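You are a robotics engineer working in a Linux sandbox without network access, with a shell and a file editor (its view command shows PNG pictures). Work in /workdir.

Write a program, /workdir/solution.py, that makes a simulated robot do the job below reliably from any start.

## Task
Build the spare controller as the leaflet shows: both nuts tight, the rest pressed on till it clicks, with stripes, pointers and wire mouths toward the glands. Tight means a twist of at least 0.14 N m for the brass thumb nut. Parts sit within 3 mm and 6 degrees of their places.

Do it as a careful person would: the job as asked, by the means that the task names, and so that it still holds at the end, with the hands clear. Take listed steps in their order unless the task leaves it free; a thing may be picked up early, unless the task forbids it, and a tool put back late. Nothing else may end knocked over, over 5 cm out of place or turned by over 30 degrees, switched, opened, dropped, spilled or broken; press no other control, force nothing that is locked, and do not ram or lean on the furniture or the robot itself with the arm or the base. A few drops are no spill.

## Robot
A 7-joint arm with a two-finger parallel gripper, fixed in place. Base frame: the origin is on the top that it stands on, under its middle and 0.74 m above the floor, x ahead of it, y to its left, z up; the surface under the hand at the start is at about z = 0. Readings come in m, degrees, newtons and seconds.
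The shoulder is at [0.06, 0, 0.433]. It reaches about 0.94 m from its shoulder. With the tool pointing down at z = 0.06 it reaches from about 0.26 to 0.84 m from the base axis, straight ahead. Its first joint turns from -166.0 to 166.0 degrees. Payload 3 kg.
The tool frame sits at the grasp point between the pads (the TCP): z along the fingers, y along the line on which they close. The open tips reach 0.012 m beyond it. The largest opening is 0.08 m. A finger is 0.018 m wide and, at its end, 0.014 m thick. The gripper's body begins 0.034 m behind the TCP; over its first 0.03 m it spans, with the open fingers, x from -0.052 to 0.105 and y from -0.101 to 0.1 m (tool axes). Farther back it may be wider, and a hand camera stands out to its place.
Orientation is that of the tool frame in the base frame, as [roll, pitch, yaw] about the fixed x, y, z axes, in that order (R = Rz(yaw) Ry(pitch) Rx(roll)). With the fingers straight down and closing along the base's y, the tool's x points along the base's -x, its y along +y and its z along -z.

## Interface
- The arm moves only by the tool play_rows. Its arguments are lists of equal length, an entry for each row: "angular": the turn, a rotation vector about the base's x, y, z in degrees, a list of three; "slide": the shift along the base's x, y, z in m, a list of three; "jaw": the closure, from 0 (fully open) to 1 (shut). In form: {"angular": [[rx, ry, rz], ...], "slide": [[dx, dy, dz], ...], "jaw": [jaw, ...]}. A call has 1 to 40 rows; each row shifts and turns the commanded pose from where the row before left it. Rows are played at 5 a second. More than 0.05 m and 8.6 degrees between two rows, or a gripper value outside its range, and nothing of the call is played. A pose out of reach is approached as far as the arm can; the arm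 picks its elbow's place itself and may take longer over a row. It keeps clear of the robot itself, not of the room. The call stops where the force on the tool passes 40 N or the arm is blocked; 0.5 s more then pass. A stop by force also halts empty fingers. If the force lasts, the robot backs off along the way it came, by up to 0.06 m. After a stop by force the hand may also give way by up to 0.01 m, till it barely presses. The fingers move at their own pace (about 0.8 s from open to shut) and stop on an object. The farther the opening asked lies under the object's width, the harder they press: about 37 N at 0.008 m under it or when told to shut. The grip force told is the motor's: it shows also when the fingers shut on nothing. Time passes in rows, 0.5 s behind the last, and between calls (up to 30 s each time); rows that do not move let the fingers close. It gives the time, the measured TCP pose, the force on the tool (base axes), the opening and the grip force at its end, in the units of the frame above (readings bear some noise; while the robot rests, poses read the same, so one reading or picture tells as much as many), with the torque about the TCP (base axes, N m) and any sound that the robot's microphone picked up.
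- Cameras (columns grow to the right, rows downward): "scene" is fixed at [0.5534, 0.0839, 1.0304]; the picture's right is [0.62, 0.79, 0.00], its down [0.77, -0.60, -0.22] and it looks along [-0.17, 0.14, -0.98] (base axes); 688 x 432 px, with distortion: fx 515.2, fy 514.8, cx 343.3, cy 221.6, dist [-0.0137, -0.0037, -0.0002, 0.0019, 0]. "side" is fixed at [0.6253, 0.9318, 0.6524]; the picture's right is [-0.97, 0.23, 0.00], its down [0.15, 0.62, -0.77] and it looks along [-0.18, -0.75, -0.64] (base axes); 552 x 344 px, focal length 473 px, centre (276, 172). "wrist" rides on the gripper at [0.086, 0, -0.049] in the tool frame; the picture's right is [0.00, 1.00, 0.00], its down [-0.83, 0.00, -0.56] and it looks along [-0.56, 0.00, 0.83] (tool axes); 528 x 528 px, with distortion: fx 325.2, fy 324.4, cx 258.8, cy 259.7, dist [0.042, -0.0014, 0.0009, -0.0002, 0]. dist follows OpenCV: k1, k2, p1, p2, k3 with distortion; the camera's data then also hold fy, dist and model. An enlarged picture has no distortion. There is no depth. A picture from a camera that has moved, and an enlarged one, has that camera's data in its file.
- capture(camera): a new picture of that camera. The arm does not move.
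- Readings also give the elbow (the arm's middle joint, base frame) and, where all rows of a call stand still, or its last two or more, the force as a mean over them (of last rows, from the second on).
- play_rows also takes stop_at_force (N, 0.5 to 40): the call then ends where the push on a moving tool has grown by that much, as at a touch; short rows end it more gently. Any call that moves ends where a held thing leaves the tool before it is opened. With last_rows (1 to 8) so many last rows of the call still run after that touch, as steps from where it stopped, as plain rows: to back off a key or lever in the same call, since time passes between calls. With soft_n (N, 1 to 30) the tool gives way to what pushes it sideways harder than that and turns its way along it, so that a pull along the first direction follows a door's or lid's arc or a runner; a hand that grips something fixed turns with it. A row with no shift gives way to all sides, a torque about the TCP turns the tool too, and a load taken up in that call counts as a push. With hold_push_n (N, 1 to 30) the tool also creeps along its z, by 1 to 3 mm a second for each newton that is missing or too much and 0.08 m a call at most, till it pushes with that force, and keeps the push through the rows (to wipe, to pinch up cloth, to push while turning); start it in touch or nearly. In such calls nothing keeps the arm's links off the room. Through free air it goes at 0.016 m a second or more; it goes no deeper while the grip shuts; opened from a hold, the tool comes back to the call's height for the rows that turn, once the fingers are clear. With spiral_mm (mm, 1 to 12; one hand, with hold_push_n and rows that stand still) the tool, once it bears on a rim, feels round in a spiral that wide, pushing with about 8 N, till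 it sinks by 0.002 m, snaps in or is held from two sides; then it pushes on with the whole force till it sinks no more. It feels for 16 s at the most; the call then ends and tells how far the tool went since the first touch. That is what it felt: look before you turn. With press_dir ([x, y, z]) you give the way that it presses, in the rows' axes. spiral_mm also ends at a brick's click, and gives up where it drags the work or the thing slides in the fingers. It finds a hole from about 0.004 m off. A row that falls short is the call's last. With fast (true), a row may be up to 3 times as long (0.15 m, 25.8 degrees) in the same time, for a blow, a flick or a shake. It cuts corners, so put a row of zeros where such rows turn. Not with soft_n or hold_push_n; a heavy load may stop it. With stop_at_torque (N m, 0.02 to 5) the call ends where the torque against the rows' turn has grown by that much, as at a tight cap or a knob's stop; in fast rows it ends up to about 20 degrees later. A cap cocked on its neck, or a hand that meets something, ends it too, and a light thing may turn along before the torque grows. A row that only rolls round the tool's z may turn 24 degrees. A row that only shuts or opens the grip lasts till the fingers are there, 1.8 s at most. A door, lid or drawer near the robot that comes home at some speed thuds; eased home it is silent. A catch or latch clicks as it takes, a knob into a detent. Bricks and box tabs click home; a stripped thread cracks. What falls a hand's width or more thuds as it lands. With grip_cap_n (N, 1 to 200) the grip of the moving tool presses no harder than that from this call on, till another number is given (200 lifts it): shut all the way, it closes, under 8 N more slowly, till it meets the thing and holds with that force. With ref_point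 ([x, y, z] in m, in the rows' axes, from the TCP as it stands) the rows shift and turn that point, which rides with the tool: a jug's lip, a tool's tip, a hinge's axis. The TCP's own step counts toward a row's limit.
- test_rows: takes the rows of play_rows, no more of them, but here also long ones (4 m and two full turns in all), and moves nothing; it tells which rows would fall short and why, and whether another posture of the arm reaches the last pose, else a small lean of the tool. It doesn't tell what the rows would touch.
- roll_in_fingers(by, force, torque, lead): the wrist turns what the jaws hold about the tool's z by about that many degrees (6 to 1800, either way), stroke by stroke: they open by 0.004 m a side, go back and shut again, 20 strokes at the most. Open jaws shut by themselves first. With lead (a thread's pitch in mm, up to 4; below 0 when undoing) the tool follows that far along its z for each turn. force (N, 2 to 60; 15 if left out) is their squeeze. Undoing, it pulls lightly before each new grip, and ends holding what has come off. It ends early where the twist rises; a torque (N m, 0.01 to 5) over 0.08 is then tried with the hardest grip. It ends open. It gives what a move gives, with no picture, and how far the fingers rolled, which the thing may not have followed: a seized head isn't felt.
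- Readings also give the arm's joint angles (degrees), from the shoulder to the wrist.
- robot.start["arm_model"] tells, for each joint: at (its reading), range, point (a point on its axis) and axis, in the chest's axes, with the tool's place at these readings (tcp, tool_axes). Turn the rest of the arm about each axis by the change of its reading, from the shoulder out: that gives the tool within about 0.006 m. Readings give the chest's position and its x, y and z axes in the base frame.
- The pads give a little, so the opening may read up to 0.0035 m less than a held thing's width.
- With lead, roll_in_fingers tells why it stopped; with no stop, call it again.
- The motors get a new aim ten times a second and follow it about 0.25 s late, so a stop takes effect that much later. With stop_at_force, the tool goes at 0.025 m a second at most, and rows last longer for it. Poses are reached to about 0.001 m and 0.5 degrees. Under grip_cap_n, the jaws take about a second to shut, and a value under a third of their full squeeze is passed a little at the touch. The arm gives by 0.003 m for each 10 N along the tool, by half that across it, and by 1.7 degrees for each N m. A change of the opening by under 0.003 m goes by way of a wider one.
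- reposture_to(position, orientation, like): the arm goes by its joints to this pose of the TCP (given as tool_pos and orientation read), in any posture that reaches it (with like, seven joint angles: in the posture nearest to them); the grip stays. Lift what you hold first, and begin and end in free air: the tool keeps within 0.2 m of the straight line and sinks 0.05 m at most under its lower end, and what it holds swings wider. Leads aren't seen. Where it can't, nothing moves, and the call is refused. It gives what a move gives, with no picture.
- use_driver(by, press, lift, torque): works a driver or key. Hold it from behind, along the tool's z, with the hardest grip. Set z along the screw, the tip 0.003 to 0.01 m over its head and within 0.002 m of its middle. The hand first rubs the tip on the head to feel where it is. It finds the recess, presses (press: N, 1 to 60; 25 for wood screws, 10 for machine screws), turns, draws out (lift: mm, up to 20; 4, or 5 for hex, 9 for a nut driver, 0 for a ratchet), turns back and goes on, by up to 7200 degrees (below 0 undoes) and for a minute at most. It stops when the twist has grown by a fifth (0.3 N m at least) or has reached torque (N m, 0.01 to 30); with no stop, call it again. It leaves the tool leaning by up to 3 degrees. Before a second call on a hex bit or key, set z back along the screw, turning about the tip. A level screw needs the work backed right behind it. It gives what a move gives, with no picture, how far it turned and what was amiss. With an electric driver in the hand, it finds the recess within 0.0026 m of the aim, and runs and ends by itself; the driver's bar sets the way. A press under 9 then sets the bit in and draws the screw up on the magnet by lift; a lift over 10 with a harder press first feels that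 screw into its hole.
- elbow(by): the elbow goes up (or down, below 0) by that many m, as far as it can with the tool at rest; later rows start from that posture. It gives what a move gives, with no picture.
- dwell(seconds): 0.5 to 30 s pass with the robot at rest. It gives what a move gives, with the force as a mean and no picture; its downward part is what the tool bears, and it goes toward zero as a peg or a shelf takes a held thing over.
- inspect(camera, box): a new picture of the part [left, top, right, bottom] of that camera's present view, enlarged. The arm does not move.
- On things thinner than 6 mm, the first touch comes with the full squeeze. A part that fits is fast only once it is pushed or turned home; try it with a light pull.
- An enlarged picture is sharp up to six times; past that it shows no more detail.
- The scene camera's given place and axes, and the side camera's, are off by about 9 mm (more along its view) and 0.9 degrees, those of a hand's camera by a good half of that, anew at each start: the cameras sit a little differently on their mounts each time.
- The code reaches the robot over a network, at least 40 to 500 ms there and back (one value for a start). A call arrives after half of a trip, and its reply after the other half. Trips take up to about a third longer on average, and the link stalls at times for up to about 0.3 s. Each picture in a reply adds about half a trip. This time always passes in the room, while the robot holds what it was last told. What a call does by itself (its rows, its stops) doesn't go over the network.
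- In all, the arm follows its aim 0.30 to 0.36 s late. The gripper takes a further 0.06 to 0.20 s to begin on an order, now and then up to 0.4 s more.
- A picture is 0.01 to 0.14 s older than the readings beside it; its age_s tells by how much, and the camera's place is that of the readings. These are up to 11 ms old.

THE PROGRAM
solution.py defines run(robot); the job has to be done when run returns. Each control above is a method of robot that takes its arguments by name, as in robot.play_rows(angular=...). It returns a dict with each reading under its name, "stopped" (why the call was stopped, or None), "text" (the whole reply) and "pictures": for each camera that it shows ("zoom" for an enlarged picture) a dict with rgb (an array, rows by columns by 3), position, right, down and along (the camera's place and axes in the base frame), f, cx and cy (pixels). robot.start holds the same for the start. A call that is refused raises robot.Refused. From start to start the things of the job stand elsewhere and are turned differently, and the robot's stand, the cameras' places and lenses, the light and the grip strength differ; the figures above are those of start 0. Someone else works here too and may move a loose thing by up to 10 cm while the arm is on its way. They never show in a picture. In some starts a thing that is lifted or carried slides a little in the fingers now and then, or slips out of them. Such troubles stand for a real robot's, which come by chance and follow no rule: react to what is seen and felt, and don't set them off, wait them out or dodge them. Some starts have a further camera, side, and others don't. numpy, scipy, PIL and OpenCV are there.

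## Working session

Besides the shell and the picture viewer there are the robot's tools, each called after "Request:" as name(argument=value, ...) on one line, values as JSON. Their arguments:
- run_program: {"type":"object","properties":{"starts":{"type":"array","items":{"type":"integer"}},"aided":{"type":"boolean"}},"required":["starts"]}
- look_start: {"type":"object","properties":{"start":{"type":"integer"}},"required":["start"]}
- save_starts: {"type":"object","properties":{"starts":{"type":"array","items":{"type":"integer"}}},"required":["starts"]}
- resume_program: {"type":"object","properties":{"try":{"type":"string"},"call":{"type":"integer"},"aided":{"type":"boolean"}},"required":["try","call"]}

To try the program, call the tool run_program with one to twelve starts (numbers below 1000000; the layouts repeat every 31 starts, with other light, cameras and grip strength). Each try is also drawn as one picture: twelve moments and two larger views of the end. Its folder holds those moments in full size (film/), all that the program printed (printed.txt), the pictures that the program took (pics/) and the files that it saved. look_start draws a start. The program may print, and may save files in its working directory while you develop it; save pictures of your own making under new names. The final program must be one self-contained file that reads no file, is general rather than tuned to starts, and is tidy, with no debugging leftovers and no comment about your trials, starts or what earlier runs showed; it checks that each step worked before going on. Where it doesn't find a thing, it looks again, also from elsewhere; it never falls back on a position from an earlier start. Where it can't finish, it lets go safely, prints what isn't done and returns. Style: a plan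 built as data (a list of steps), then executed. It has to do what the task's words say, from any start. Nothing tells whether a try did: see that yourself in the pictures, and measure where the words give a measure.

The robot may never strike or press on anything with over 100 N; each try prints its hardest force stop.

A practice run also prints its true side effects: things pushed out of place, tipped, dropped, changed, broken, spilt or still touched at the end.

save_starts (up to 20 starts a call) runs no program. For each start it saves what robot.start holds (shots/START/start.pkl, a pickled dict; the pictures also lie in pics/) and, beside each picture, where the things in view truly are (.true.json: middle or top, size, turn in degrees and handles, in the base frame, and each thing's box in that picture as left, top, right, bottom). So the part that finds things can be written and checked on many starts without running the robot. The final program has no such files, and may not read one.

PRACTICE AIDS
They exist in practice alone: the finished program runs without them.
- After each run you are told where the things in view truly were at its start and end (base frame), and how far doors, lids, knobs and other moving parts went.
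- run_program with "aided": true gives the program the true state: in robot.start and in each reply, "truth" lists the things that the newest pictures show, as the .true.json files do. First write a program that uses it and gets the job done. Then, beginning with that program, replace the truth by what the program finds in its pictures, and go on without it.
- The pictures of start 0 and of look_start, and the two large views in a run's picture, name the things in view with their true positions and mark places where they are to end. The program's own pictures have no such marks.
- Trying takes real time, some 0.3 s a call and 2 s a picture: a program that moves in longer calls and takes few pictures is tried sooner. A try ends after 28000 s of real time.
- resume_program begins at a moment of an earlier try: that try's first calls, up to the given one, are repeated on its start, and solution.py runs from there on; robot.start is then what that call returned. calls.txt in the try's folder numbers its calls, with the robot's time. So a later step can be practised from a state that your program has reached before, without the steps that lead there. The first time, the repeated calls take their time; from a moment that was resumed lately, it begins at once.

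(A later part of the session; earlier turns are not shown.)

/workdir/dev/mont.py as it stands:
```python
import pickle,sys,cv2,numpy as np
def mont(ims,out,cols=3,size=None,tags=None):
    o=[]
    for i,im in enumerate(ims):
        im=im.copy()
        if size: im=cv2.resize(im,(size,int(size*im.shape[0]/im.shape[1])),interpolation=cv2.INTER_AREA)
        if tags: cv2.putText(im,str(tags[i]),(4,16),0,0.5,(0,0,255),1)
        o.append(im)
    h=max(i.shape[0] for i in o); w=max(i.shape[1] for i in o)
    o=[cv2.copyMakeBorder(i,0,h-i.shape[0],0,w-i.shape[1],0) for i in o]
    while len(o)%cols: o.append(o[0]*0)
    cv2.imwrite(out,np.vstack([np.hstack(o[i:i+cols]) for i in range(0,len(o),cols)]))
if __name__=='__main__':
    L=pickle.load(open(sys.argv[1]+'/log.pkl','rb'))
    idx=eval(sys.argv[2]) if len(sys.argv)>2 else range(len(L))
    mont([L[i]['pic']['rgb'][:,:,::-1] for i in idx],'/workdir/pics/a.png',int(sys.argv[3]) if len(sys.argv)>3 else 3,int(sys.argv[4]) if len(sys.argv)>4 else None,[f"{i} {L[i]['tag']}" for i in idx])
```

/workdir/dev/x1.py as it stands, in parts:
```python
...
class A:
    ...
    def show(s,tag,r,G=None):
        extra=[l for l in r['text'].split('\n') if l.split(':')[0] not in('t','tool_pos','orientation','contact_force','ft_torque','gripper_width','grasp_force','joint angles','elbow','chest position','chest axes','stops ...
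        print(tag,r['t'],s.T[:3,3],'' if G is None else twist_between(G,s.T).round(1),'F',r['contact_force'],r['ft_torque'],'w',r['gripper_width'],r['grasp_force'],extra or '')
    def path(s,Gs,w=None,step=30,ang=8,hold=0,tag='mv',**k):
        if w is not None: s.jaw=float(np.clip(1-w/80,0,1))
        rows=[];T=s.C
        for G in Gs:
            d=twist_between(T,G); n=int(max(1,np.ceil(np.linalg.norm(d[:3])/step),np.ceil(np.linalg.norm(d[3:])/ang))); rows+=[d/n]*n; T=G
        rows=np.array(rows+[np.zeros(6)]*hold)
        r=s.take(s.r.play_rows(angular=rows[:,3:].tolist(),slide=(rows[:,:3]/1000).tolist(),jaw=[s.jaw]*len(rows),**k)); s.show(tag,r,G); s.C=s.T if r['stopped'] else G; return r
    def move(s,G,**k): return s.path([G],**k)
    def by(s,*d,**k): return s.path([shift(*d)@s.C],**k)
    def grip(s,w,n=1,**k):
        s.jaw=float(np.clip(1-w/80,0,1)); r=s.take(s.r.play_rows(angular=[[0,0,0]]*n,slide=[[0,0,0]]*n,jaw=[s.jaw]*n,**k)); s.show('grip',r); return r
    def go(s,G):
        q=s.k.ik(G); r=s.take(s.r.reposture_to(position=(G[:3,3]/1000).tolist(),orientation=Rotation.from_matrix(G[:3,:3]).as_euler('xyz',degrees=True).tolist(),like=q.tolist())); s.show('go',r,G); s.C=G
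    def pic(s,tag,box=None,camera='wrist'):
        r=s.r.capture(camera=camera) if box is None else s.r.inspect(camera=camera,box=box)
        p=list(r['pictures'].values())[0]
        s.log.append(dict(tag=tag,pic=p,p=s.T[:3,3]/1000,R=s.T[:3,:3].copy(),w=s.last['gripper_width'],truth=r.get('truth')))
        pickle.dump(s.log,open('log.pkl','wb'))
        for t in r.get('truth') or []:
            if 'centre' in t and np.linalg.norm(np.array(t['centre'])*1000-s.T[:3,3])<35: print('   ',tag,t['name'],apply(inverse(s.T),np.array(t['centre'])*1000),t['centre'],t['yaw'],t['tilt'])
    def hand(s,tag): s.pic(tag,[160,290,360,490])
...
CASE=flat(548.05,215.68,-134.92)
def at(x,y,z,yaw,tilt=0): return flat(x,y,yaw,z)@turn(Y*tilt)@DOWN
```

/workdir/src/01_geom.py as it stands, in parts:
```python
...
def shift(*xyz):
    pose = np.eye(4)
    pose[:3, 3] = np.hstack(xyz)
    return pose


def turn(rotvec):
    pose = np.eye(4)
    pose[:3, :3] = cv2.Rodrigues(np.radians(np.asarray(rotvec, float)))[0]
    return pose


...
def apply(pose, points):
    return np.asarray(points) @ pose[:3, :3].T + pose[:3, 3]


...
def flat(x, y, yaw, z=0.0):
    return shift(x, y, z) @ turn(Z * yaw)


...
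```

```bash
cd /workdir; sed -e 's/\[[-0-9. ]*\] F/F/' runs/014_start0/printed.txt | cut -c1-210 | grep -v '^go\|    s '; python3 dev/mont.py runs/014_start0 "range(16)" 8 240
```

```text
grip 452.8 [449.4 211.6  93.1]  F [-0.2, 0.4, -1.1] [-0.01, 0.0, -0.02] w 0.0002 28.6 ['mean force: [0.17, -0.07, -0.16]']
mv 456.2 [522.4 187.7  67.7] F [-0.3, 0.1, -0.8] [-0.03, 0.02, -0.01] w 0.0002 28.6 
mv 459.9 [522.4 188.4  54.2] F [0.4, 0.2, 1.0] [-0.01, 0.0, 0.02] w 0.0002 28.8 
mv 461.6 [522.4 188.2  53. ] F [0.5, -0.1, -0.1] [0.01, -0.01, 0.01] w 0.0002 29.0 ['mean force: [0.12, -0.29, 0.12]']
mv 463.1 [522.5 188.3  52. ] F [0.5, 0.1, -0.3] [0.01, 0.01, -0.01] w 0.0002 28.8 ['mean force: [-0.11, -0.05, -0.27]']
mv 464.8 [522.2 188.2  51.1] F [-0.6, -0.5, -0.7] [0.03, -0.03, 0.04] w 0.0002 28.2 ['mean force: [0.01, 0.08, 0.06]']
mv 466.3 [522.4 188.2  49.7] F [-0.6, 0.3, -0.8] [0.0, 0.0, 0.0] w 0.0002 28.9 ['mean force: [-0.02, -0.09, 0.08]']
mv 467.9 [522.4 188.1  48.9] F [-0.3, 1.1, 0.0] [0.04, 0.03, -0.04] w 0.0002 28.3 ['mean force: [-0.01, -0.02, -0.04]']
mv 469.4 [522.4 188.1  48. ] F [1.6, 0.2, -0.3] [0.01, 0.0, -0.01] w 0.0002 28.8 ['mean force: [-0.07, -0.21, -0.15]']
mv 471.0 [522.2 188.   46.8] F [-1.4, -0.6, 0.8] [0.0, 0.02, -0.02] w 0.0002 28.7 ['mean force: [-0.22, 0.16, 0.05]']
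mv 472.6 [522.1 188.2  46.2] F [-0.1, 0.5, -0.4] [-0.03, -0.01, 0.04] w 0.0002 28.4 ['mean force: [-0.02, 0.19, -0.15]']
mv 474.1 [522.2 188.2  45.1] F [0.4, -0.3, -0.1] [-0.04, 0.0, -0.02] w 0.0002 28.9 ['mean force: [-0.07, 0.05, 0.01]']
grip 480.0 [518.8 182.8  45.1]  F [-10.2, -13.0, 5.1] [0.05, -0.17, 0.9] w 0.0313 0.1 ['mean force: [-8.82, -12.19, 4.65]']
mv 481.1 [518.  181.3  45.6] F [-1.8, -3.1, 0.2] [0.04, 0.0, 0.27] w 0.0332 0.0 ['stopped in row 2: the force on the tool passed its limit at 45 N (the readings are from after the stop); the commanded pose is n
grip 483.4 [517.3 179.9  45.9]  F [-0.1, -4.1, 1.7] [0.02, -0.02, -0.03] w 0.0353 0.1 ['mean force: [0.19, -3.19, 0.66]']
mv 484.4 [517.3 179.3  38.5] F [-1.6, -2.3, 1.1] [0.02, 0.01, -0.04] w 0.0354 0.1 ['stopped in row 3: the force on the tool passed its limit at 40 N (the readings are from after the stop); the commanded pose is
grip 485.8 [517.8 180.1  38.4]  F [-0.3, 0.1, 1.0] [0.0, -0.01, 0.03] w 0.0002 28.6 ['mean force: [-0.26, -0.67, 0.95]']
mv 487.1 [517.1 178.6 108.4] F [0.5, -0.8, -0.2] [-0.01, 0.0, -0.02] w 0.0002 28.5 
mv 493.7 [531.4 249.2  54.3] F [-0.2, 0.5, 0.4] [0.01, 0.01, 0.0] w 0.0002 28.7 
mv 497.4 [531.6 249.8  39.4] F [0.1, -1.2, -0.6] [-0.04, -0.03, 0.02] w 0.0002 28.4 
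mv 499.1 [531.6 249.7  38.5] F [-1.0, 0.3, -0.2] [0.02, 0.02, -0.02] w 0.0002 28.9 ['mean force: [0.07, -0.22, -0.04]']
mv 500.6 [531.3 249.2  38.3] F [0.4, 1.3, 2.7] [0.05, -0.01, 0.0] w 0.0002 29.0 ['mean force: [0.72, 1.01, 2.13]']
mv 502.2 [531.3 249.2  38.3] F [0.2, 1.0, 3.5] [0.0, -0.02, -0.02] w 0.0002 28.3 ['mean force: [0.13, 0.73, 3.37]']
mv 503.8 [531.3 249.2  38.3] F [-1.7, -0.3, 8.5] [0.0, 0.01, -0.03] w 0.0002 28.3 ['mean force: [-1.6, -0.38, 7.82]']
mv 505.3 [531.3 249.2  38.3] F [-1.6, 1.1, 9.7] [0.0, 0.03, 0.0] w 0.0002 28.9 ['mean force: [-1.5, -0.31, 8.48]']
mv 506.9 [531.3 249.2  38.3] F [-2.2, -0.2, 11.7] [-0.04, 0.06, -0.03] w 0.0002 28.4 ['mean force: [-2.62, -1.1, 10.81]']
mv 508.5 [531.3 249.2  38.3] F [-5.3, -1.9, 16.6] [-0.05, 0.05, -0.01] w 0.0002 28.5 ['mean force: [-4.53, -1.98, 15.72]']
mv 510.1 [531.3 249.2  38.3] F [-5.1, -2.5, 19.3] [-0.06, 0.07, 0.0] w 0.0002 28.7 ['mean force: [-5.6, -2.42, 18.7]']
mv 511.6 [531.3 249.2  38.3] F [-7.0, -2.3, 21.4] [-0.05, 0.09, 0.02] w 0.0002 28.7 ['mean force: [-6.91, -2.96, 21.31]']
mv 513.2 [531.3 249.2  38.3] F [-8.7, -3.9, 24.1] [-0.05, 0.09, 0.0] w 0.0002 28.6 ['mean force: [-7.86, -3.31, 23.65]']
mv 514.8 [531.3 249.2  38.3] F [-8.8, -4.3, 26.4] [-0.07, 0.13, -0.05] w 0.0002 28.9 ['mean force: [-8.62, -3.95, 26.14]']
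grip 517.1 [531.3 249.2  38.3]  F [0.0, -1.4, -0.3] [-0.03, 0.02, 0.0] w 0.03 0.0 ['mean force: [-0.12, 0.0, 0.58]']
mv 518.4 [530.5 248.6  78.1] F [-0.1, -0.3, 0.8] [-0.01, -0.05, 0.02] w 0.03 0.1 
grip 525.6 [421.  335.3  75.2]  F [0.6, -0.5, -0.2] [0.03, 0.0, -0.01] w 0.028 0.1 ['mean force: [0.13, 0.0, -0.04]']
mv 526.9 [422.4 334.2  14.6] F [0.2, 0.1, 0.3] [-0.03, 0.05, -0.01] w 0.028 0.2 
grip 528.3 [422.4 334.2  14.6]  F [-0.4, 0.1, -0.1] [-0.04, 0.04, 0.03] w 0.0149 37.1 ['mean force: [0.22, -0.05, -0.08]']
mv 529.7 [421.3 337.   85.4] F [-1.0, -0.4, -0.3] [0.03, -0.02, 0.02] w 0.0149 36.8 
    knob control knob [1.64 0.13 5.4 ] [0.42, 0.338, 0.08] -123.0 0
mv 532.9 [524.8 144.2  55.4] F [-0.5, 0.9, 0.2] [-0.02, 0.0, 0.01] w 0.0149 37.1 
    hover control knob [ 1.14 -0.01  6.4 ] [0.524, 0.145, 0.049] -136.0 0
mv 535.0 [525.  144.9  51.2] F [0.8, 0.0, 0.5] [0.01, -0.03, -0.01] w 0.0149 36.9 ["stopped in row 7: the force on the tool changed by as much as was asked; the commanded pose now lies on the row's line, as far
    touch control knob [1.5  0.06 6.2 ] [0.524, 0.146, 0.045] -136.0 0
mv 536.7 [525.1 145.   51. ] F [-1.0, -0.2, 2.0] [-0.02, 0.02, 0.0] w 0.0149 38.1 ['mean force: [-0.06, -0.27, 2.67]']
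mv 538.3 [526.1 145.   50.1] F [0.8, -0.3, 4.6] [0.0, -0.01, 0.0] w 0.0149 36.9 ['mean force: [0.25, -0.34, 4.39]']
mv 539.9 [526.4 145.3  50. ] F [0.4, -1.7, 7.0] [-0.02, -0.04, 0.02] w 0.0149 37.0 ['mean force: [0.07, -1.01, 7.36]']
mv 541.5 [526.4 145.3  50. ] F [0.8, -1.6, 8.7] [-0.01, -0.02, -0.01] w 0.0149 37.1 ['mean force: [0.5, -1.06, 7.6]']
mv 543.3 [526.6 145.   49.9] F [-0.2, -1.1, 10.3] [-0.02, -0.03, -0.01] w 0.0149 37.1 ['mean force: [-0.26, -0.15, 10.03]']
mv 544.8 [526.5 145.1  49.8] F [-0.5, 0.0, 12.3] [-0.01, 0.04, -0.03] w 0.0149 36.9 ['mean force: [-0.51, -0.51, 12.41]']
mv 546.4 [526.8 145.1  49.8] F [-1.3, -0.7, 15.0] [-0.01, 0.03, 0.04] w 0.0149 37.0 ['mean force: [-0.9, -0.96, 14.84]']
mv 548.0 [527.  144.   43.5] F [3.3, -2.9, 0.8] [-0.04, -0.01, -0.04] w 0.0149 37.2 ['mean force: [3.2, -2.27, 0.77]']
mv 549.5 [526.9 143.8  42.4] F [4.8, -2.2, 1.0] [0.0, -0.03, -0.03] w 0.0149 37.2 ['mean force: [3.94, -1.67, 0.95]']
mv 551.1 [527.7 143.6  40.8] F [3.4, -2.2, 0.0] [-0.03, -0.04, 0.0] w 0.0149 37.0 ['mean force: [2.68, -1.62, 1.19]', 'heard: snap']
mv 552.7 [527.7 143.6  40.8] F [4.1, -1.1, 1.4] [-0.03, 0.01, -0.01] w 0.0149 36.9 ['mean force: [4.38, -1.21, 1.22]']
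    in control knob [1.51 0.47 5.8 ] [0.527, 0.145, 0.035] -136.0 0
grip 554.4 [527.7 143.6  40.7]  F [0.6, -0.2, -0.4] [0.01, -0.03, -0.01] w 0.022 0.1 ['mean force: [0.22, 0.06, 0.06]']
    open control knob [1.5  0.48 5.7 ] [0.527, 0.145, 0.035] -136.0 0
mv 555.7 [525.6 145.7  89.1] F [0.0, 0.0, -0.1] [-0.01, 0.02, 0.02] w 0.022 0.1 
```

View /workdir/pics/a.png

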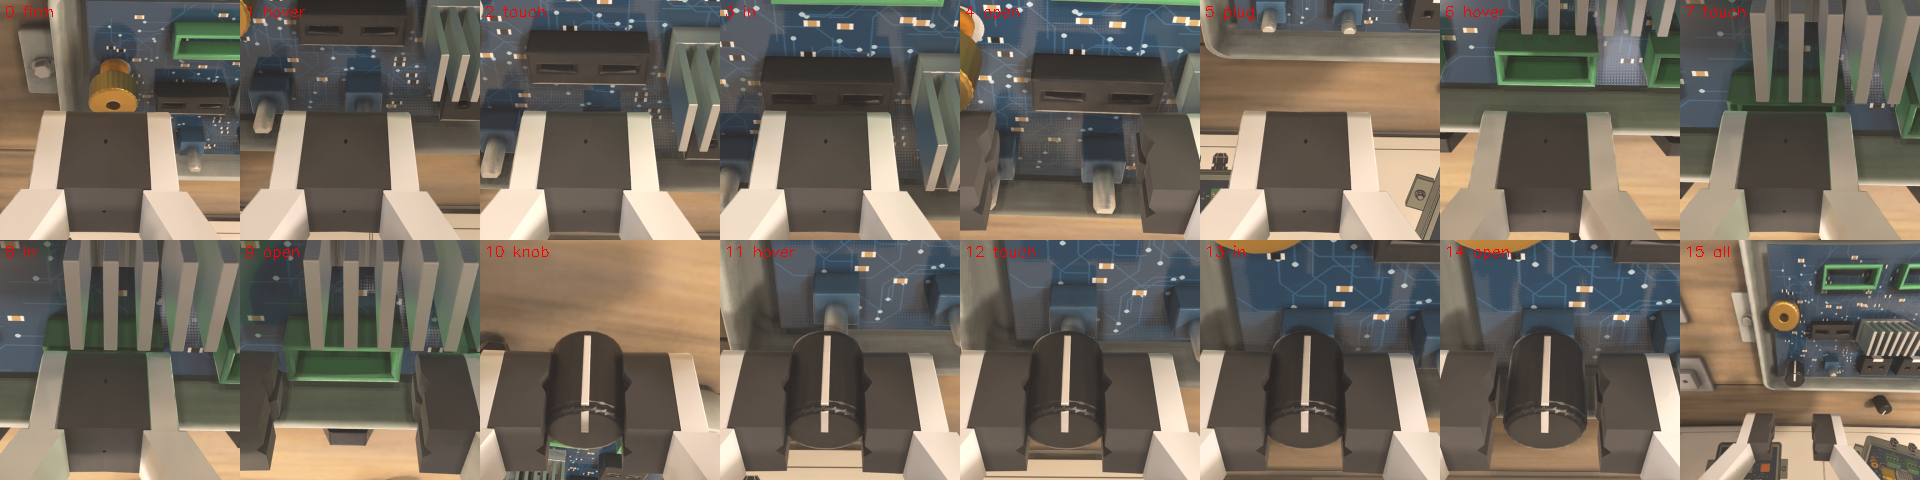

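View /workdir/runs/014_start0/film.png

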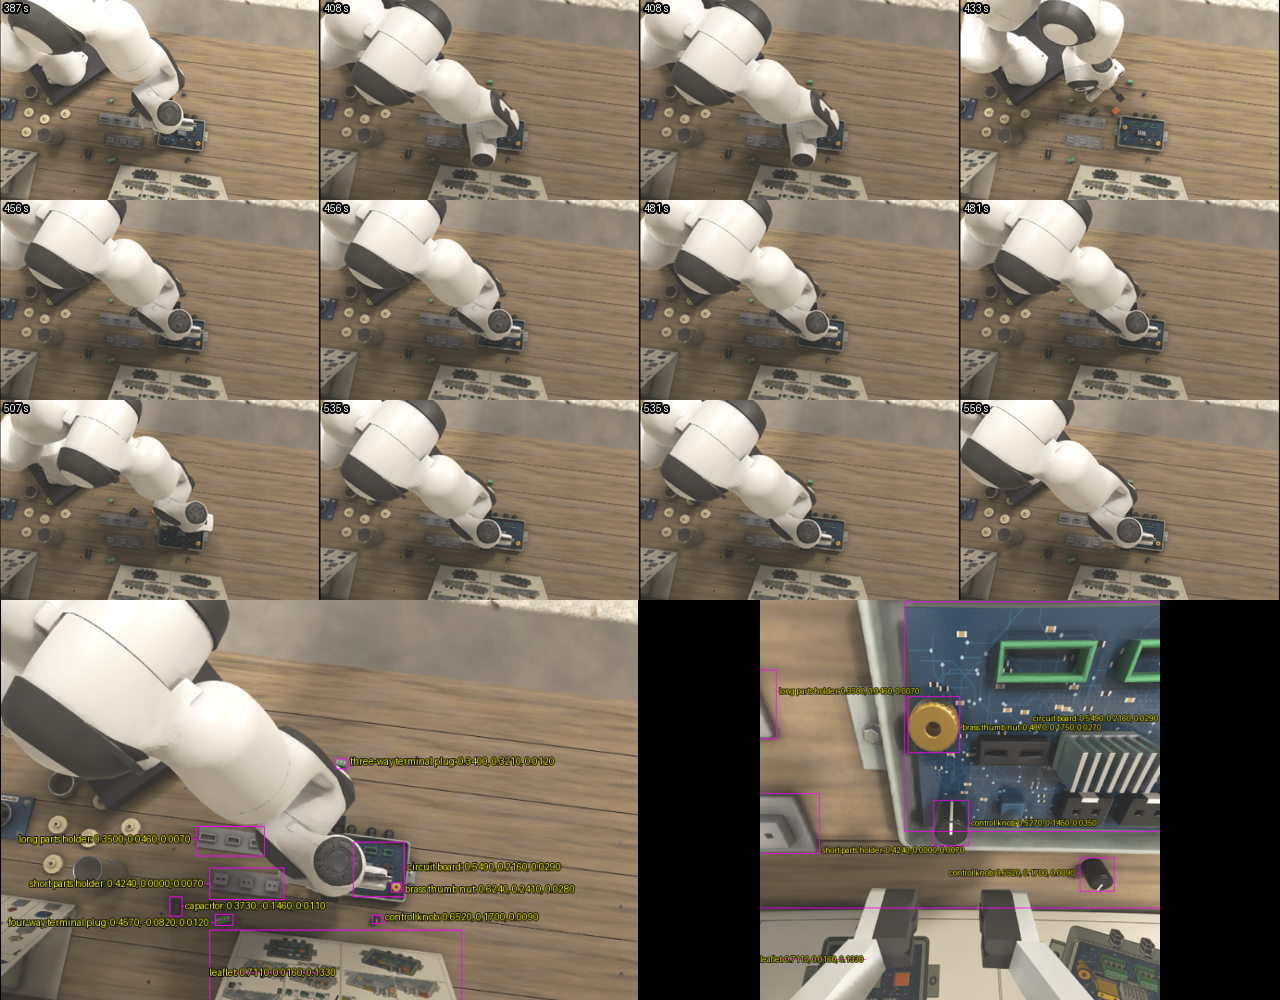

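```bash
cd /workdir; ./mk <<'E'
def run(robot):
    a=A(robot); a.show('start',robot.start); a.hand('s'); a.pic('w')
E
head -3 runs/014_start0/calls.txt; sed -n 105,112p runs/014_start0/calls.txt; ls runs/014_start0/pics | head -30
```

```text
1 3.0 s reposture_to
2 4.5 s play_rows
3 5.9 s play_rows
105 450.0 s play_rows
106 450.1 s inspect
107 450.2 s inspect
108 451.6 s play_rows
109 451.7 s inspect
110 452.8 s play_rows
111 452.9 s inspect
112 455.0 s reposture_to
131_zoom.json
131_zoom.png
133_zoom.json
133_zoom.png
137_zoom.json
137_zoom.png
139_zoom.json
139_zoom.png
149_zoom.json
149_zoom.png
151_zoom.json
151_zoom.png
159_zoom.json
159_zoom.png
162_zoom.json
162_zoom.png
164_zoom.json
164_zoom.png
177_zoom.json
177_zoom.png
179_zoom.json
179_zoom.png
186_zoom.json
186_zoom.png
189_zoom.json
189_zoom.png
192_zoom.json
192_zoom.png
204_zoom.json
204_zoom.png
```

Request:
resume_program(try="013_start0", call=109, aided=true)

```text
start 0: the program ran to its end; ended at 452 s after 2 calls; force stops 0; side effects: none; picture: runs/015_start0/film.png
truly, at the start (base frame, m): circuit board middle [0.531, 0.401, 0.013], turned -143.0 degrees; capacitor middle [0.373, -0.146, 0.011], turned 50.0 degrees; capacitor middle [0.348, 0.112, 0.011], turned 8.0 degrees; relay middle [0.405, 0.19, 0.009], turned -177.0 degrees; blade fuse middle [0.279, 0.218, 0.004], turned 96.0 degrees; two-way terminal plug middle [0.251, 0.062, 0.012], turned 76.0 degrees; three-way terminal plug middle [0.554, 0.211, 0.02], turned 6.0 degrees; four-way terminal plug middle [0.457, -0.082, 0.012], turned 66.0 degrees; control knob middle [0.421, 0.335, 0.009], turned -123.0 degrees; control knob middle [0.652, 0.17, 0.009], turned 37.0 degrees; brass thumb nut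 middle [0.445, 0.286, 0.01], turned 143.0 degrees; brass thumb nut middle [0.708, 0.276, 0.01], turned -28.0 degrees; leaflet middle [0.711, 0.016, 0.133], turned -134.0 degrees; long parts holder middle [0.35, 0.046, 0.007], turned -135.0 degrees; short parts holder middle [0.424, 0.0, 0.007], turned -135.0 degrees
truly, at the end (base frame, m): circuit board middle [0.549, 0.215, 0.029], turned -135.0 degrees; capacitor middle [0.373, -0.146, 0.011], turned 50.0 degrees; capacitor middle [0.348, 0.112, 0.011], turned 8.0 degrees; relay middle [0.405, 0.19, 0.009], turned -177.0 degrees; blade fuse middle [0.293, 0.206, 0.004], turned -143.0 degrees; two-way terminal plug middle [0.251, 0.062, 0.012], turned 76.0 degrees; three-way terminal plug middle [0.34, 0.321, 0.012], turned 40.0 degrees; four-way terminal plug middle [0.457, -0.082, 0.012], turned 66.0 degrees; control knob middle [0.421, 0.335, 0.009], turned -123.0 degrees; control knob middle [0.652, 0.17, 0.009], turned 37.0 degrees; brass thumb nut middle [0.624, 0.241, 0.028], turned 151.0 degrees; brass thumb nut middle [0.487, 0.175, 0.028], turned -28.0 degrees; long parts holder middle [0.35, 0.046, 0.007], turned -135.0 degrees; short parts holder middle [0.424, 0.0, 0.007], turned -135.0 degrees; leaflet middle [0.711, 0.016, 0.133], turned -134.0 degrees; impeller middle [0.173, -0.131, 0.009], turned -103.0 degrees
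start 451.7 [449.5 211.4  92.9]  F [-0.4, 0.0, 0.3] [0.0, 0.01, 0.04] w 0.0002 28.8 ['2.65 times; it has an f, cx and cy of its own']
```

```bash
cd /workdir; ./mk <<'E'
def swivel(a,P,T,thick):
    P=np.array(P,float);T=np.array(T,float)
    def pose(done,t,z,off=0):
        tip=P+apply(turn(Y*done),T-P)
        R=CASE@at(0,0,0,90,t); R[:3,3]=0
        W=apply(CASE,[72,-65-thick-off,z])
        return shift(W-apply(R,tip))@R
    a.go(shift(0,0,50)@pose(0,40,19,5)); a.move(pose(0,40,19,5),hold=1)
    a.path([pose(d,40,19+d/50*3) for d in range(0,51,5)]+[pose(d,90-d,22) for d in range(55,91,5)]+[pose(90,0,22,3),pose(90,0,60,3)]); a.hand('after')
def press(a,n,step=1):
    for i in range(n):
        r=a.by(0,0,-step,hold=3)
        if r['stopped'] or r['contact_force'][2]>28 or 'heard' in r['text']: break
def run(robot):
    a=A(robot)
    G=at(554,211,29,6-90)
    a.go(shift(0,0,60)@G); a.grip(36); a.move(G,hold=1); a.grip(0,grip_cap_n=200); a.by(0,0,60)
    G=at(340,320,22,-90+40)
    a.go(shift(0,0,60)@G); a.move(shift(0,0,4)@G); a.by(0,0,-8,step=2,stop_at_force=3); a.grip(36); a.by(0,0,70)
    H=at(0,1,24.5,90); BOARD=flat(530.84,400.95,-142.47)
    a.go(shift(0,0,60)@BOARD@H); a.grip(42); a.move(BOARD@H,hold=1); a.grip(0,2); a.by(0,0,70)
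    a.go(CASE@shift(0,0,70)@H); a.move(CASE@shift(0,0,38)@H,hold=1); a.by(0,0,-26,step=3,stop_at_force=5); a.grip(42); a.by(0,0,70)
    for name,c,ax,wid,back,P,T,th,z in (('fuse',(279,218,4),186,29,12.7,(0,0,6.8),(-27,0,9),.7,13),):
        d=np.array([np.cos(np.radians(ax)),np.sin(np.radians(ax)),0])
        p=np.array(c)-d*back
        G=at(p[0],p[1],z,ax)
        a.go(shift(0,0,70)@G); a.grip(wid+12); a.move(G,hold=1,stop_at_force=5); a.grip(0,grip_cap_n=4); a.by(0,0,80); a.hand(name)
        if a.last['gripper_width']<.01: return
        swivel(a,P,T,th)
        for c in (8,15,200):
            a.grip(0,4,grip_cap_n=c); a.hand(f'cap{c}')
            if a.last['gripper_width']<.01: return
    G=CASE@at(38,0,26+30+12,90)@shift(-1.7,0,0)
    a.go(shift(0,0,20)@G); a.move(G,hold=1); a.hand('hover')
    a.by(0,0,-14,step=1,stop_at_force=3); a.hand('touch')
    press(a,9); a.hand('in'); a.grip(33); a.hand('open'); a.by(0,0,50)
    G=at(340,320.5,23,40+90+180)
    a.go(shift(0,0,60)@G); a.grip(36); a.move(G,hold=1); a.grip(0,grip_cap_n=200); a.by(0,0,70); a.hand('plug')
    G=CASE@at(-12,-36,26-7.4+23+12,-90)
    a.go(shift(0,0,20)@G); a.move(G,hold=1); a.hand('hover')
    a.by(0,0,-14,step=1,stop_at_force=3); a.hand('touch')
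    press(a,11); a.hand('in'); a.grip(30); a.hand('open'); a.by(0,0,50)
E
```

```text
(no output)
```

Request:
run_program(starts=[0], aided=true)

```text
start 0: the program ran to its end; ended at 126 s after 80 calls; force stops 0; side effects: none; picture: runs/016_start0/film.png
truly, at the start (base frame, m): circuit board middle [0.531, 0.401, 0.013], turned -143.0 degrees; capacitor middle [0.373, -0.146, 0.011], turned 50.0 degrees; capacitor middle [0.348, 0.112, 0.011], turned 8.0 degrees; relay middle [0.405, 0.19, 0.009], turned -177.0 degrees; blade fuse middle [0.279, 0.218, 0.004], turned 96.0 degrees; two-way terminal plug middle [0.251, 0.062, 0.012], turned 76.0 degrees; three-way terminal plug middle [0.554, 0.211, 0.02], turned 6.0 degrees; four-way terminal plug middle [0.457, -0.082, 0.012], turned 66.0 degrees; control knob middle [0.421, 0.335, 0.009], turned -123.0 degrees; control knob middle [0.652, 0.17, 0.009], turned 37.0 degrees; brass thumb nut middle [0.445, 0.286, 0.01], turned 143.0 degrees; brass thumb nut middle [0.708, 0.276, 0.01], turned -28.0 degrees; leaflet middle [0.711, 0.016, 0.133], turned -134.0 degrees; long parts holder middle [0.35, 0.046, 0.007], turned -135.0 degrees; short parts holder middle [0.424, 0.0, 0.007], turned -135.0 degrees
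truly, at the end (base frame, m): circuit board middle [0.548, 0.216, 0.029], turned -135.0 degrees; capacitor middle [0.373, -0.146, 0.011], turned 50.0 degrees; capacitor middle [0.348, 0.112, 0.011], turned 8.0 degrees; relay middle [0.405, 0.19, 0.009], turned -177.0 degrees; blade fuse middle [0.521, 0.189, 0.035], turned -135.0 degrees; two-way terminal plug middle [0.251, 0.062, 0.012], turned 76.0 degrees; three-way terminal plug middle [0.522, 0.259, 0.029], turned -135.0 degrees; four-way terminal plug middle [0.457, -0.082, 0.012], turned 66.0 degrees; control knob middle [0.421, 0.335, 0.009], turned -123.0 degrees; control knob middle [0.652, 0.17, 0.009], turned 37.0 degrees; brass thumb nut middle [0.445, 0.286, 0.01], turned 143.0 degrees; brass thumb nut middle [0.708, 0.276, 0.01], turned -28.0 degrees; long parts holder middle [0.35, 0.046, 0.007], turned -135.0 degrees; short parts holder middle [0.424, 0.0, 0.007], turned -135.0 degrees; leaflet middle [0.711, 0.016, 0.133], turned -134.0 degrees
 plug [ 2.03 -0.19 10.3 ] [0.533, 0.248, 0.043] -135.0 0
mv 105.2 [531.4 249.5  48. ] [ 0.4 -0.1  8.4  0.  -0.1 -0.1] F [-0.1, 0.7, 1.0] [-0.03, 0.01, 0.01] w 0.0227 36.9 ["stopped in row 9: the force on the tool changed by as much as was asked; the commanded pose now lies on the row's line, as far along as the tool got"]
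    touch three-way terminal plug [ 2.17 -0.05 10.  ] [0.533, 0.248, 0.038] -135.0 0
mv 106.9 [531.5 249.4  47.9] [ 0.1 -0.1  0.9  0.   0.   0. ] F [0.2, 0.3, 3.6] [-0.03, -0.01, -0.01] w 0.0227 37.1 ['mean force: [-0.29, -0.21, 2.5]']
mv 108.5 [531.9 249.6  47.8] [ 0.5  0.1  1.8 -0.1 -0.1 -0. ] F [-0.7, 0.4, 3.9] [-0.01, 0.01, 0.02] w 0.0227 36.9 ['mean force: [-0.79, -0.07, 4.52]']
mv 110.0 [532.4 249.3  47.9] [ 1.  -0.2  2.9 -0.  -0.1  0. ] F [-0.4, -0.4, 6.1] [-0.01, -0.01, -0.01] w 0.0227 36.9 ['mean force: [-0.22, 0.45, 6.5]']
mv 111.6 [532.4 250.   47.8] [ 1.   0.5  3.8 -0.1 -0.2 -0.1] F [-0.5, -2.2, 9.1] [-0.03, -0.03, 0.0] w 0.0227 37.1 ['mean force: [-0.88, -1.18, 9.26]']
mv 113.2 [532.5 250.2  47.8] [ 1.1  0.7  4.8 -0.1 -0.2 -0.1] F [-1.0, -1.1, 11.4] [-0.06, -0.02, 0.03] w 0.0227 36.8 ['mean force: [-0.91, -1.07, 11.65]']
mv 114.7 [532.6 250.3  47.7] [ 1.2  0.8  5.7 -0.1 -0.2 -0.1] F [-1.1, -1.8, 13.7] [-0.06, -0.03, -0.01] w 0.0227 36.6 ['mean force: [-1.55, -1.42, 13.65]']
mv 116.3 [532.5 250.1  47.7] [ 1.1  0.6  6.7 -0.  -0.3  0. ] F [-0.3, -0.2, 15.7] [-0.02, -0.02, -0.04] w 0.0227 36.8 ['mean force: [-1.35, -0.84, 15.79]']
mv 117.9 [532.6 250.   47.7] [ 1.2  0.5  7.7 -0.  -0.3  0. ] F [-1.6, -1.3, 18.3] [-0.1, 0.03, 0.02] w 0.0227 37.3 ['mean force: [-1.86, -1.02, 18.08]']
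mv 119.5 [533.1 250.1  47.8] [ 1.7  0.6  8.8 -0.1 -0.2 -0.1] F [-4.4, -3.5, 20.8] [-0.14, 0.0, -0.02] w 0.0227 36.9 ['mean force: [-4.18, -3.02, 21.59]']
mv 121.0 [533.3 249.9  47.8] [ 1.9  0.4  9.8 -0.  -0.3 -0.1] F [-4.4, -2.5, 23.1] [-0.13, 0.02, 0.01] w 0.0227 36.6 ['mean force: [-3.96, -2.25, 23.33]']
mv 122.6 [533.4 249.8  47.8] [ 2.   0.3 10.8 -0.1 -0.4 -0.1] F [-3.2, -2.5, 23.8] [-0.14, 0.04, 0.0] w 0.0227 37.2 ['mean force: [-3.41, -2.48, 23.22]']
    in three-way terminal plug [ 1.63 -0.52  9.81] [0.535, 0.249, 0.038] -135.0 0
grip 124.9 [533.2 249.6  48.2]  F [1.1, 0.2, 0.0] [-0.02, 0.0, -0.01] w 0.0297 0.1 ['mean force: [-0.07, 0.0, 0.12]']
    open three-way terminal plug [-14.7    1.4   19.09] [0.522, 0.259, 0.029] -135.0 101
mv 126.3 [530.4 250.   86.3] [-1.   0.5 -0.7  0.1  0.1 -0. ] F [-0.8, 0.5, 0.0] [-0.02, -0.02, 0.01] w 0.0297 0.1
```

```bash
cd /workdir; sed -e 's/\[[-0-9. ]*\] F/F/' runs/016_start0/printed.txt | cut -c1-190 | tail -n +22 | grep -v '^go\|    s '; python3 dev/mont.py runs/016_start0 "range(len(L))" 7 270
```

```text
grip 40.3 [291.7 219.5  82.9]  F [0.8, -0.2, -0.4] [-0.02, -0.02, 0.01] w 0.0417 0.0 ['mean force: [-0.04, 0.1, 0.01]']
mv 44.1 [292.2 218.4  12.4] F [-0.1, 1.3, 0.7] [-0.06, -0.04, -0.05] w 0.0417 0.0 
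grip 46.5 [292.5 218.6  12.3]  F [0.1, 0.7, -0.6] [0.0, 0.03, 0.02] w 0.0287 4.8 ['mean force: [0.02, -0.1, 0.22]']
mv 47.9 [291.3 219.6  92.2] F [0.6, -0.4, 0.2] [-0.06, 0.02, 0.02] w 0.0287 3.6 
    fuse blade fuse [-14.39   0.05   8.2 ] [0.277, 0.218, 0.084] 95.0 89
mv 54.3 [436.7 225.4  43.5] F [0.4, 0.0, -0.4] [-0.01, -0.01, -0.01] w 0.0287 4.4 
mv 59.5 [450.4 211.4  93. ] F [-0.4, 0.0, -1.2] [-0.02, 0.02, -0.02] w 0.0289 3.0 
    after blade fuse [ 0.79  0.18 23.  ] [0.45, 0.212, 0.07] -135.0 2
grip 61.1 [450.4 211.4  93. ]  F [-0.2, -0.7, -0.5] [0.02, 0.02, -0.02] w 0.0287 6.1 ['mean force: [-0.01, 0.33, -0.16]']
    cap8 blade fuse [ 0.75  0.18 23.  ] [0.45, 0.212, 0.07] -135.0 2
grip 62.8 [450.4 211.4  92.9]  F [0.3, -0.2, 0.1] [0.02, -0.02, 0.01] w 0.0282 13.5 ['mean force: [-0.2, -0.03, 0.04]']
    cap15 blade fuse [ 0.79  0.18 22.9 ] [0.45, 0.212, 0.07] -135.0 2
grip 64.5 [450.4 211.4  92.9]  F [0.3, -0.4, -0.9] [0.01, 0.02, -0.01] w 0.028 35.3 ['mean force: [0.08, 0.23, -0.14]']
    cap200 blade fuse [ 0.79  0.18 22.9 ] [0.45, 0.212, 0.07] -135.0 2
mv 68.0 [523.1 187.3  68. ] F [-0.5, 0.1, 1.3] [0.05, 0.03, 0.0] w 0.028 35.5 
    hover blade fuse [ 1.23 -0.24 23.  ] [0.522, 0.188, 0.045] -135.0 2
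mv 70.5 [522.6 187.8  62.1] F [-0.6, -0.4, -0.7] [0.01, -0.01, -0.03] w 0.028 35.4 ["stopped in row 9: the force on the tool changed by as much as was asked; the commanded pose now lies on t
    touch blade fuse [ 0.53 -0.24 23.1 ] [0.522, 0.188, 0.039] -135.0 2
mv 72.2 [522.  188.5  62.1] F [0.5, 0.0, -0.5] [-0.02, 0.01, -0.01] w 0.028 34.9 ['mean force: [0.3, -0.33, 0.18]']
mv 73.8 [522.1 188.5  61.9] F [-1.1, -0.1, 4.6] [-0.05, 0.07, -0.04] w 0.028 35.4 ['mean force: [-1.25, -0.74, 4.6]']
mv 75.4 [522.1 188.5  61.9] F [-1.1, -0.9, 4.7] [-0.04, 0.06, -0.08] w 0.028 35.6 ['mean force: [-0.93, -0.59, 4.57]']
mv 76.9 [522.2 188.6  61.6] F [-2.2, -0.8, 7.2] [-0.02, 0.01, -0.03] w 0.028 35.2 ['mean force: [-2.07, -1.16, 7.24]']
mv 78.5 [522.3 188.6  61.2] F [-2.6, -1.4, 10.0] [-0.02, 0.08, 0.01] w 0.028 35.7 ['mean force: [-2.75, -1.3, 9.63]']
mv 80.1 [522.  188.1  60.6] F [-2.6, -1.7, 10.2] [0.0, 0.13, -0.03] w 0.028 35.1 ['mean force: [-2.73, -0.23, 10.42]']
mv 81.6 [522.1 188.2  60.1] F [-4.2, -2.4, 11.5] [-0.05, 0.15, 0.0] w 0.028 35.4 ['mean force: [-3.32, -1.38, 11.63]']
mv 83.2 [522.1 188.1  59.8] F [-2.2, -0.4, 11.6] [-0.01, 0.09, -0.01] w 0.028 35.0 ['mean force: [-2.57, -0.44, 11.79]']
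mv 84.8 [521.9 188.3  58.4] F [-1.8, 0.1, 10.8] [0.0, 0.12, -0.01] w 0.028 35.1 ['mean force: [-3.63, -1.3, 14.13]']
    in blade fuse [ 1.05 -0.14 23.4 ] [0.521, 0.189, 0.035] -135.0 2
grip 86.5 [522.  188.1  57.7]  F [1.0, 0.5, -0.5] [0.03, -0.02, 0.02] w 0.0329 0.1 ['mean force: [-0.22, -0.08, 0.03]']
    open blade fuse [ 1.3  -0.07 22.7 ] [0.521, 0.189, 0.035] -135.0 2
mv 87.8 [521.4 186.6 102.3] F [0.9, 0.6, -0.2] [0.05, 0.0, 0.02] w 0.0329 0.1 
grip 91.5 [339.8 320.2  83.1]  F [0.3, 0.1, -0.5] [0.0, 0.01, -0.03] w 0.0362 0.1 ['mean force: [0.11, 0.13, 0.1]']
mv 92.9 [340.1 318.9  22. ] F [0.2, -0.6, -0.3] [-0.01, -0.03, -0.01] w 0.0362 0.0 
grip 94.1 [340.1 318.8  22. ]  F [-0.2, -0.4, 0.8] [0.01, -0.03, 0.03] w 0.0227 37.2 ['mean force: [-0.26, -0.04, -0.21]']
mv 95.4 [339.8 320.3  92.3] F [0.5, -0.4, 0.3] [0.01, 0.02, 0.02] w 0.0227 37.2 
    plug three-way terminal plug [ 1.03 -0.2   9.3 ] [0.339, 0.321, 0.083] 40.0 0
mv 102.7 [531.4 249.3  53.3] F [0.3, 0.1, 0.3] [-0.02, -0.01, 0.0] w 0.0227 36.6 
    hover three-way terminal plug [ 2.03 -0.19 10.3 ] [0.533, 0.248, 0.043] -135.0 0
mv 105.2 [531.4 249.5  48. ] F [-0.1, 0.7, 1.0] [-0.03, 0.01, 0.01] w 0.0227 36.9 ["stopped in row 9: the force on the tool changed by as much as was asked; the commanded pose now lies on th
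    touch three-way terminal plug [ 2.17 -0.05 10.  ] [0.533, 0.248, 0.038] -135.0 0
mv 106.9 [531.5 249.4  47.9] F [0.2, 0.3, 3.6] [-0.03, -0.01, -0.01] w 0.0227 37.1 ['mean force: [-0.29, -0.21, 2.5]']
mv 108.5 [531.9 249.6  47.8] F [-0.7, 0.4, 3.9] [-0.01, 0.01, 0.02] w 0.0227 36.9 ['mean force: [-0.79, -0.07, 4.52]']
mv 110.0 [532.4 249.3  47.9] F [-0.4, -0.4, 6.1] [-0.01, -0.01, -0.01] w 0.0227 36.9 ['mean force: [-0.22, 0.45, 6.5]']
mv 111.6 [532.4 250.   47.8] F [-0.5, -2.2, 9.1] [-0.03, -0.03, 0.0] w 0.0227 37.1 ['mean force: [-0.88, -1.18, 9.26]']
mv 113.2 [532.5 250.2  47.8] F [-1.0, -1.1, 11.4] [-0.06, -0.02, 0.03] w 0.0227 36.8 ['mean force: [-0.91, -1.07, 11.65]']
mv 114.7 [532.6 250.3  47.7] F [-1.1, -1.8, 13.7] [-0.06, -0.03, -0.01] w 0.0227 36.6 ['mean force: [-1.55, -1.42, 13.65]']
mv 116.3 [532.5 250.1  47.7] F [-0.3, -0.2, 15.7] [-0.02, -0.02, -0.04] w 0.0227 36.8 ['mean force: [-1.35, -0.84, 15.79]']
mv 117.9 [532.6 250.   47.7] F [-1.6, -1.3, 18.3] [-0.1, 0.03, 0.02] w 0.0227 37.3 ['mean force: [-1.86, -1.02, 18.08]']
mv 119.5 [533.1 250.1  47.8] F [-4.4, -3.5, 20.8] [-0.14, 0.0, -0.02] w 0.0227 36.9 ['mean force: [-4.18, -3.02, 21.59]']
mv 121.0 [533.3 249.9  47.8] F [-4.4, -2.5, 23.1] [-0.13, 0.02, 0.01] w 0.0227 36.6 ['mean force: [-3.96, -2.25, 23.33]']
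mv 122.6 [533.4 249.8  47.8] F [-3.2, -2.5, 23.8] [-0.14, 0.04, 0.0] w 0.0227 37.2 ['mean force: [-3.41, -2.48, 23.22]']
    in three-way terminal plug [ 1.63 -0.52  9.81] [0.535, 0.249, 0.038] -135.0 0
grip 124.9 [533.2 249.6  48.2]  F [1.1, 0.2, 0.0] [-0.02, 0.0, -0.01] w 0.0297 0.1 ['mean force: [-0.07, 0.0, 0.12]']
    open three-way terminal plug [-14.7    1.4   19.09] [0.522, 0.259, 0.029] -135.0 101
mv 126.3 [530.4 250.   86.3] F [-0.8, 0.5, 0.0] [-0.02, -0.02, 0.01] w 0.0297 0.1 
```

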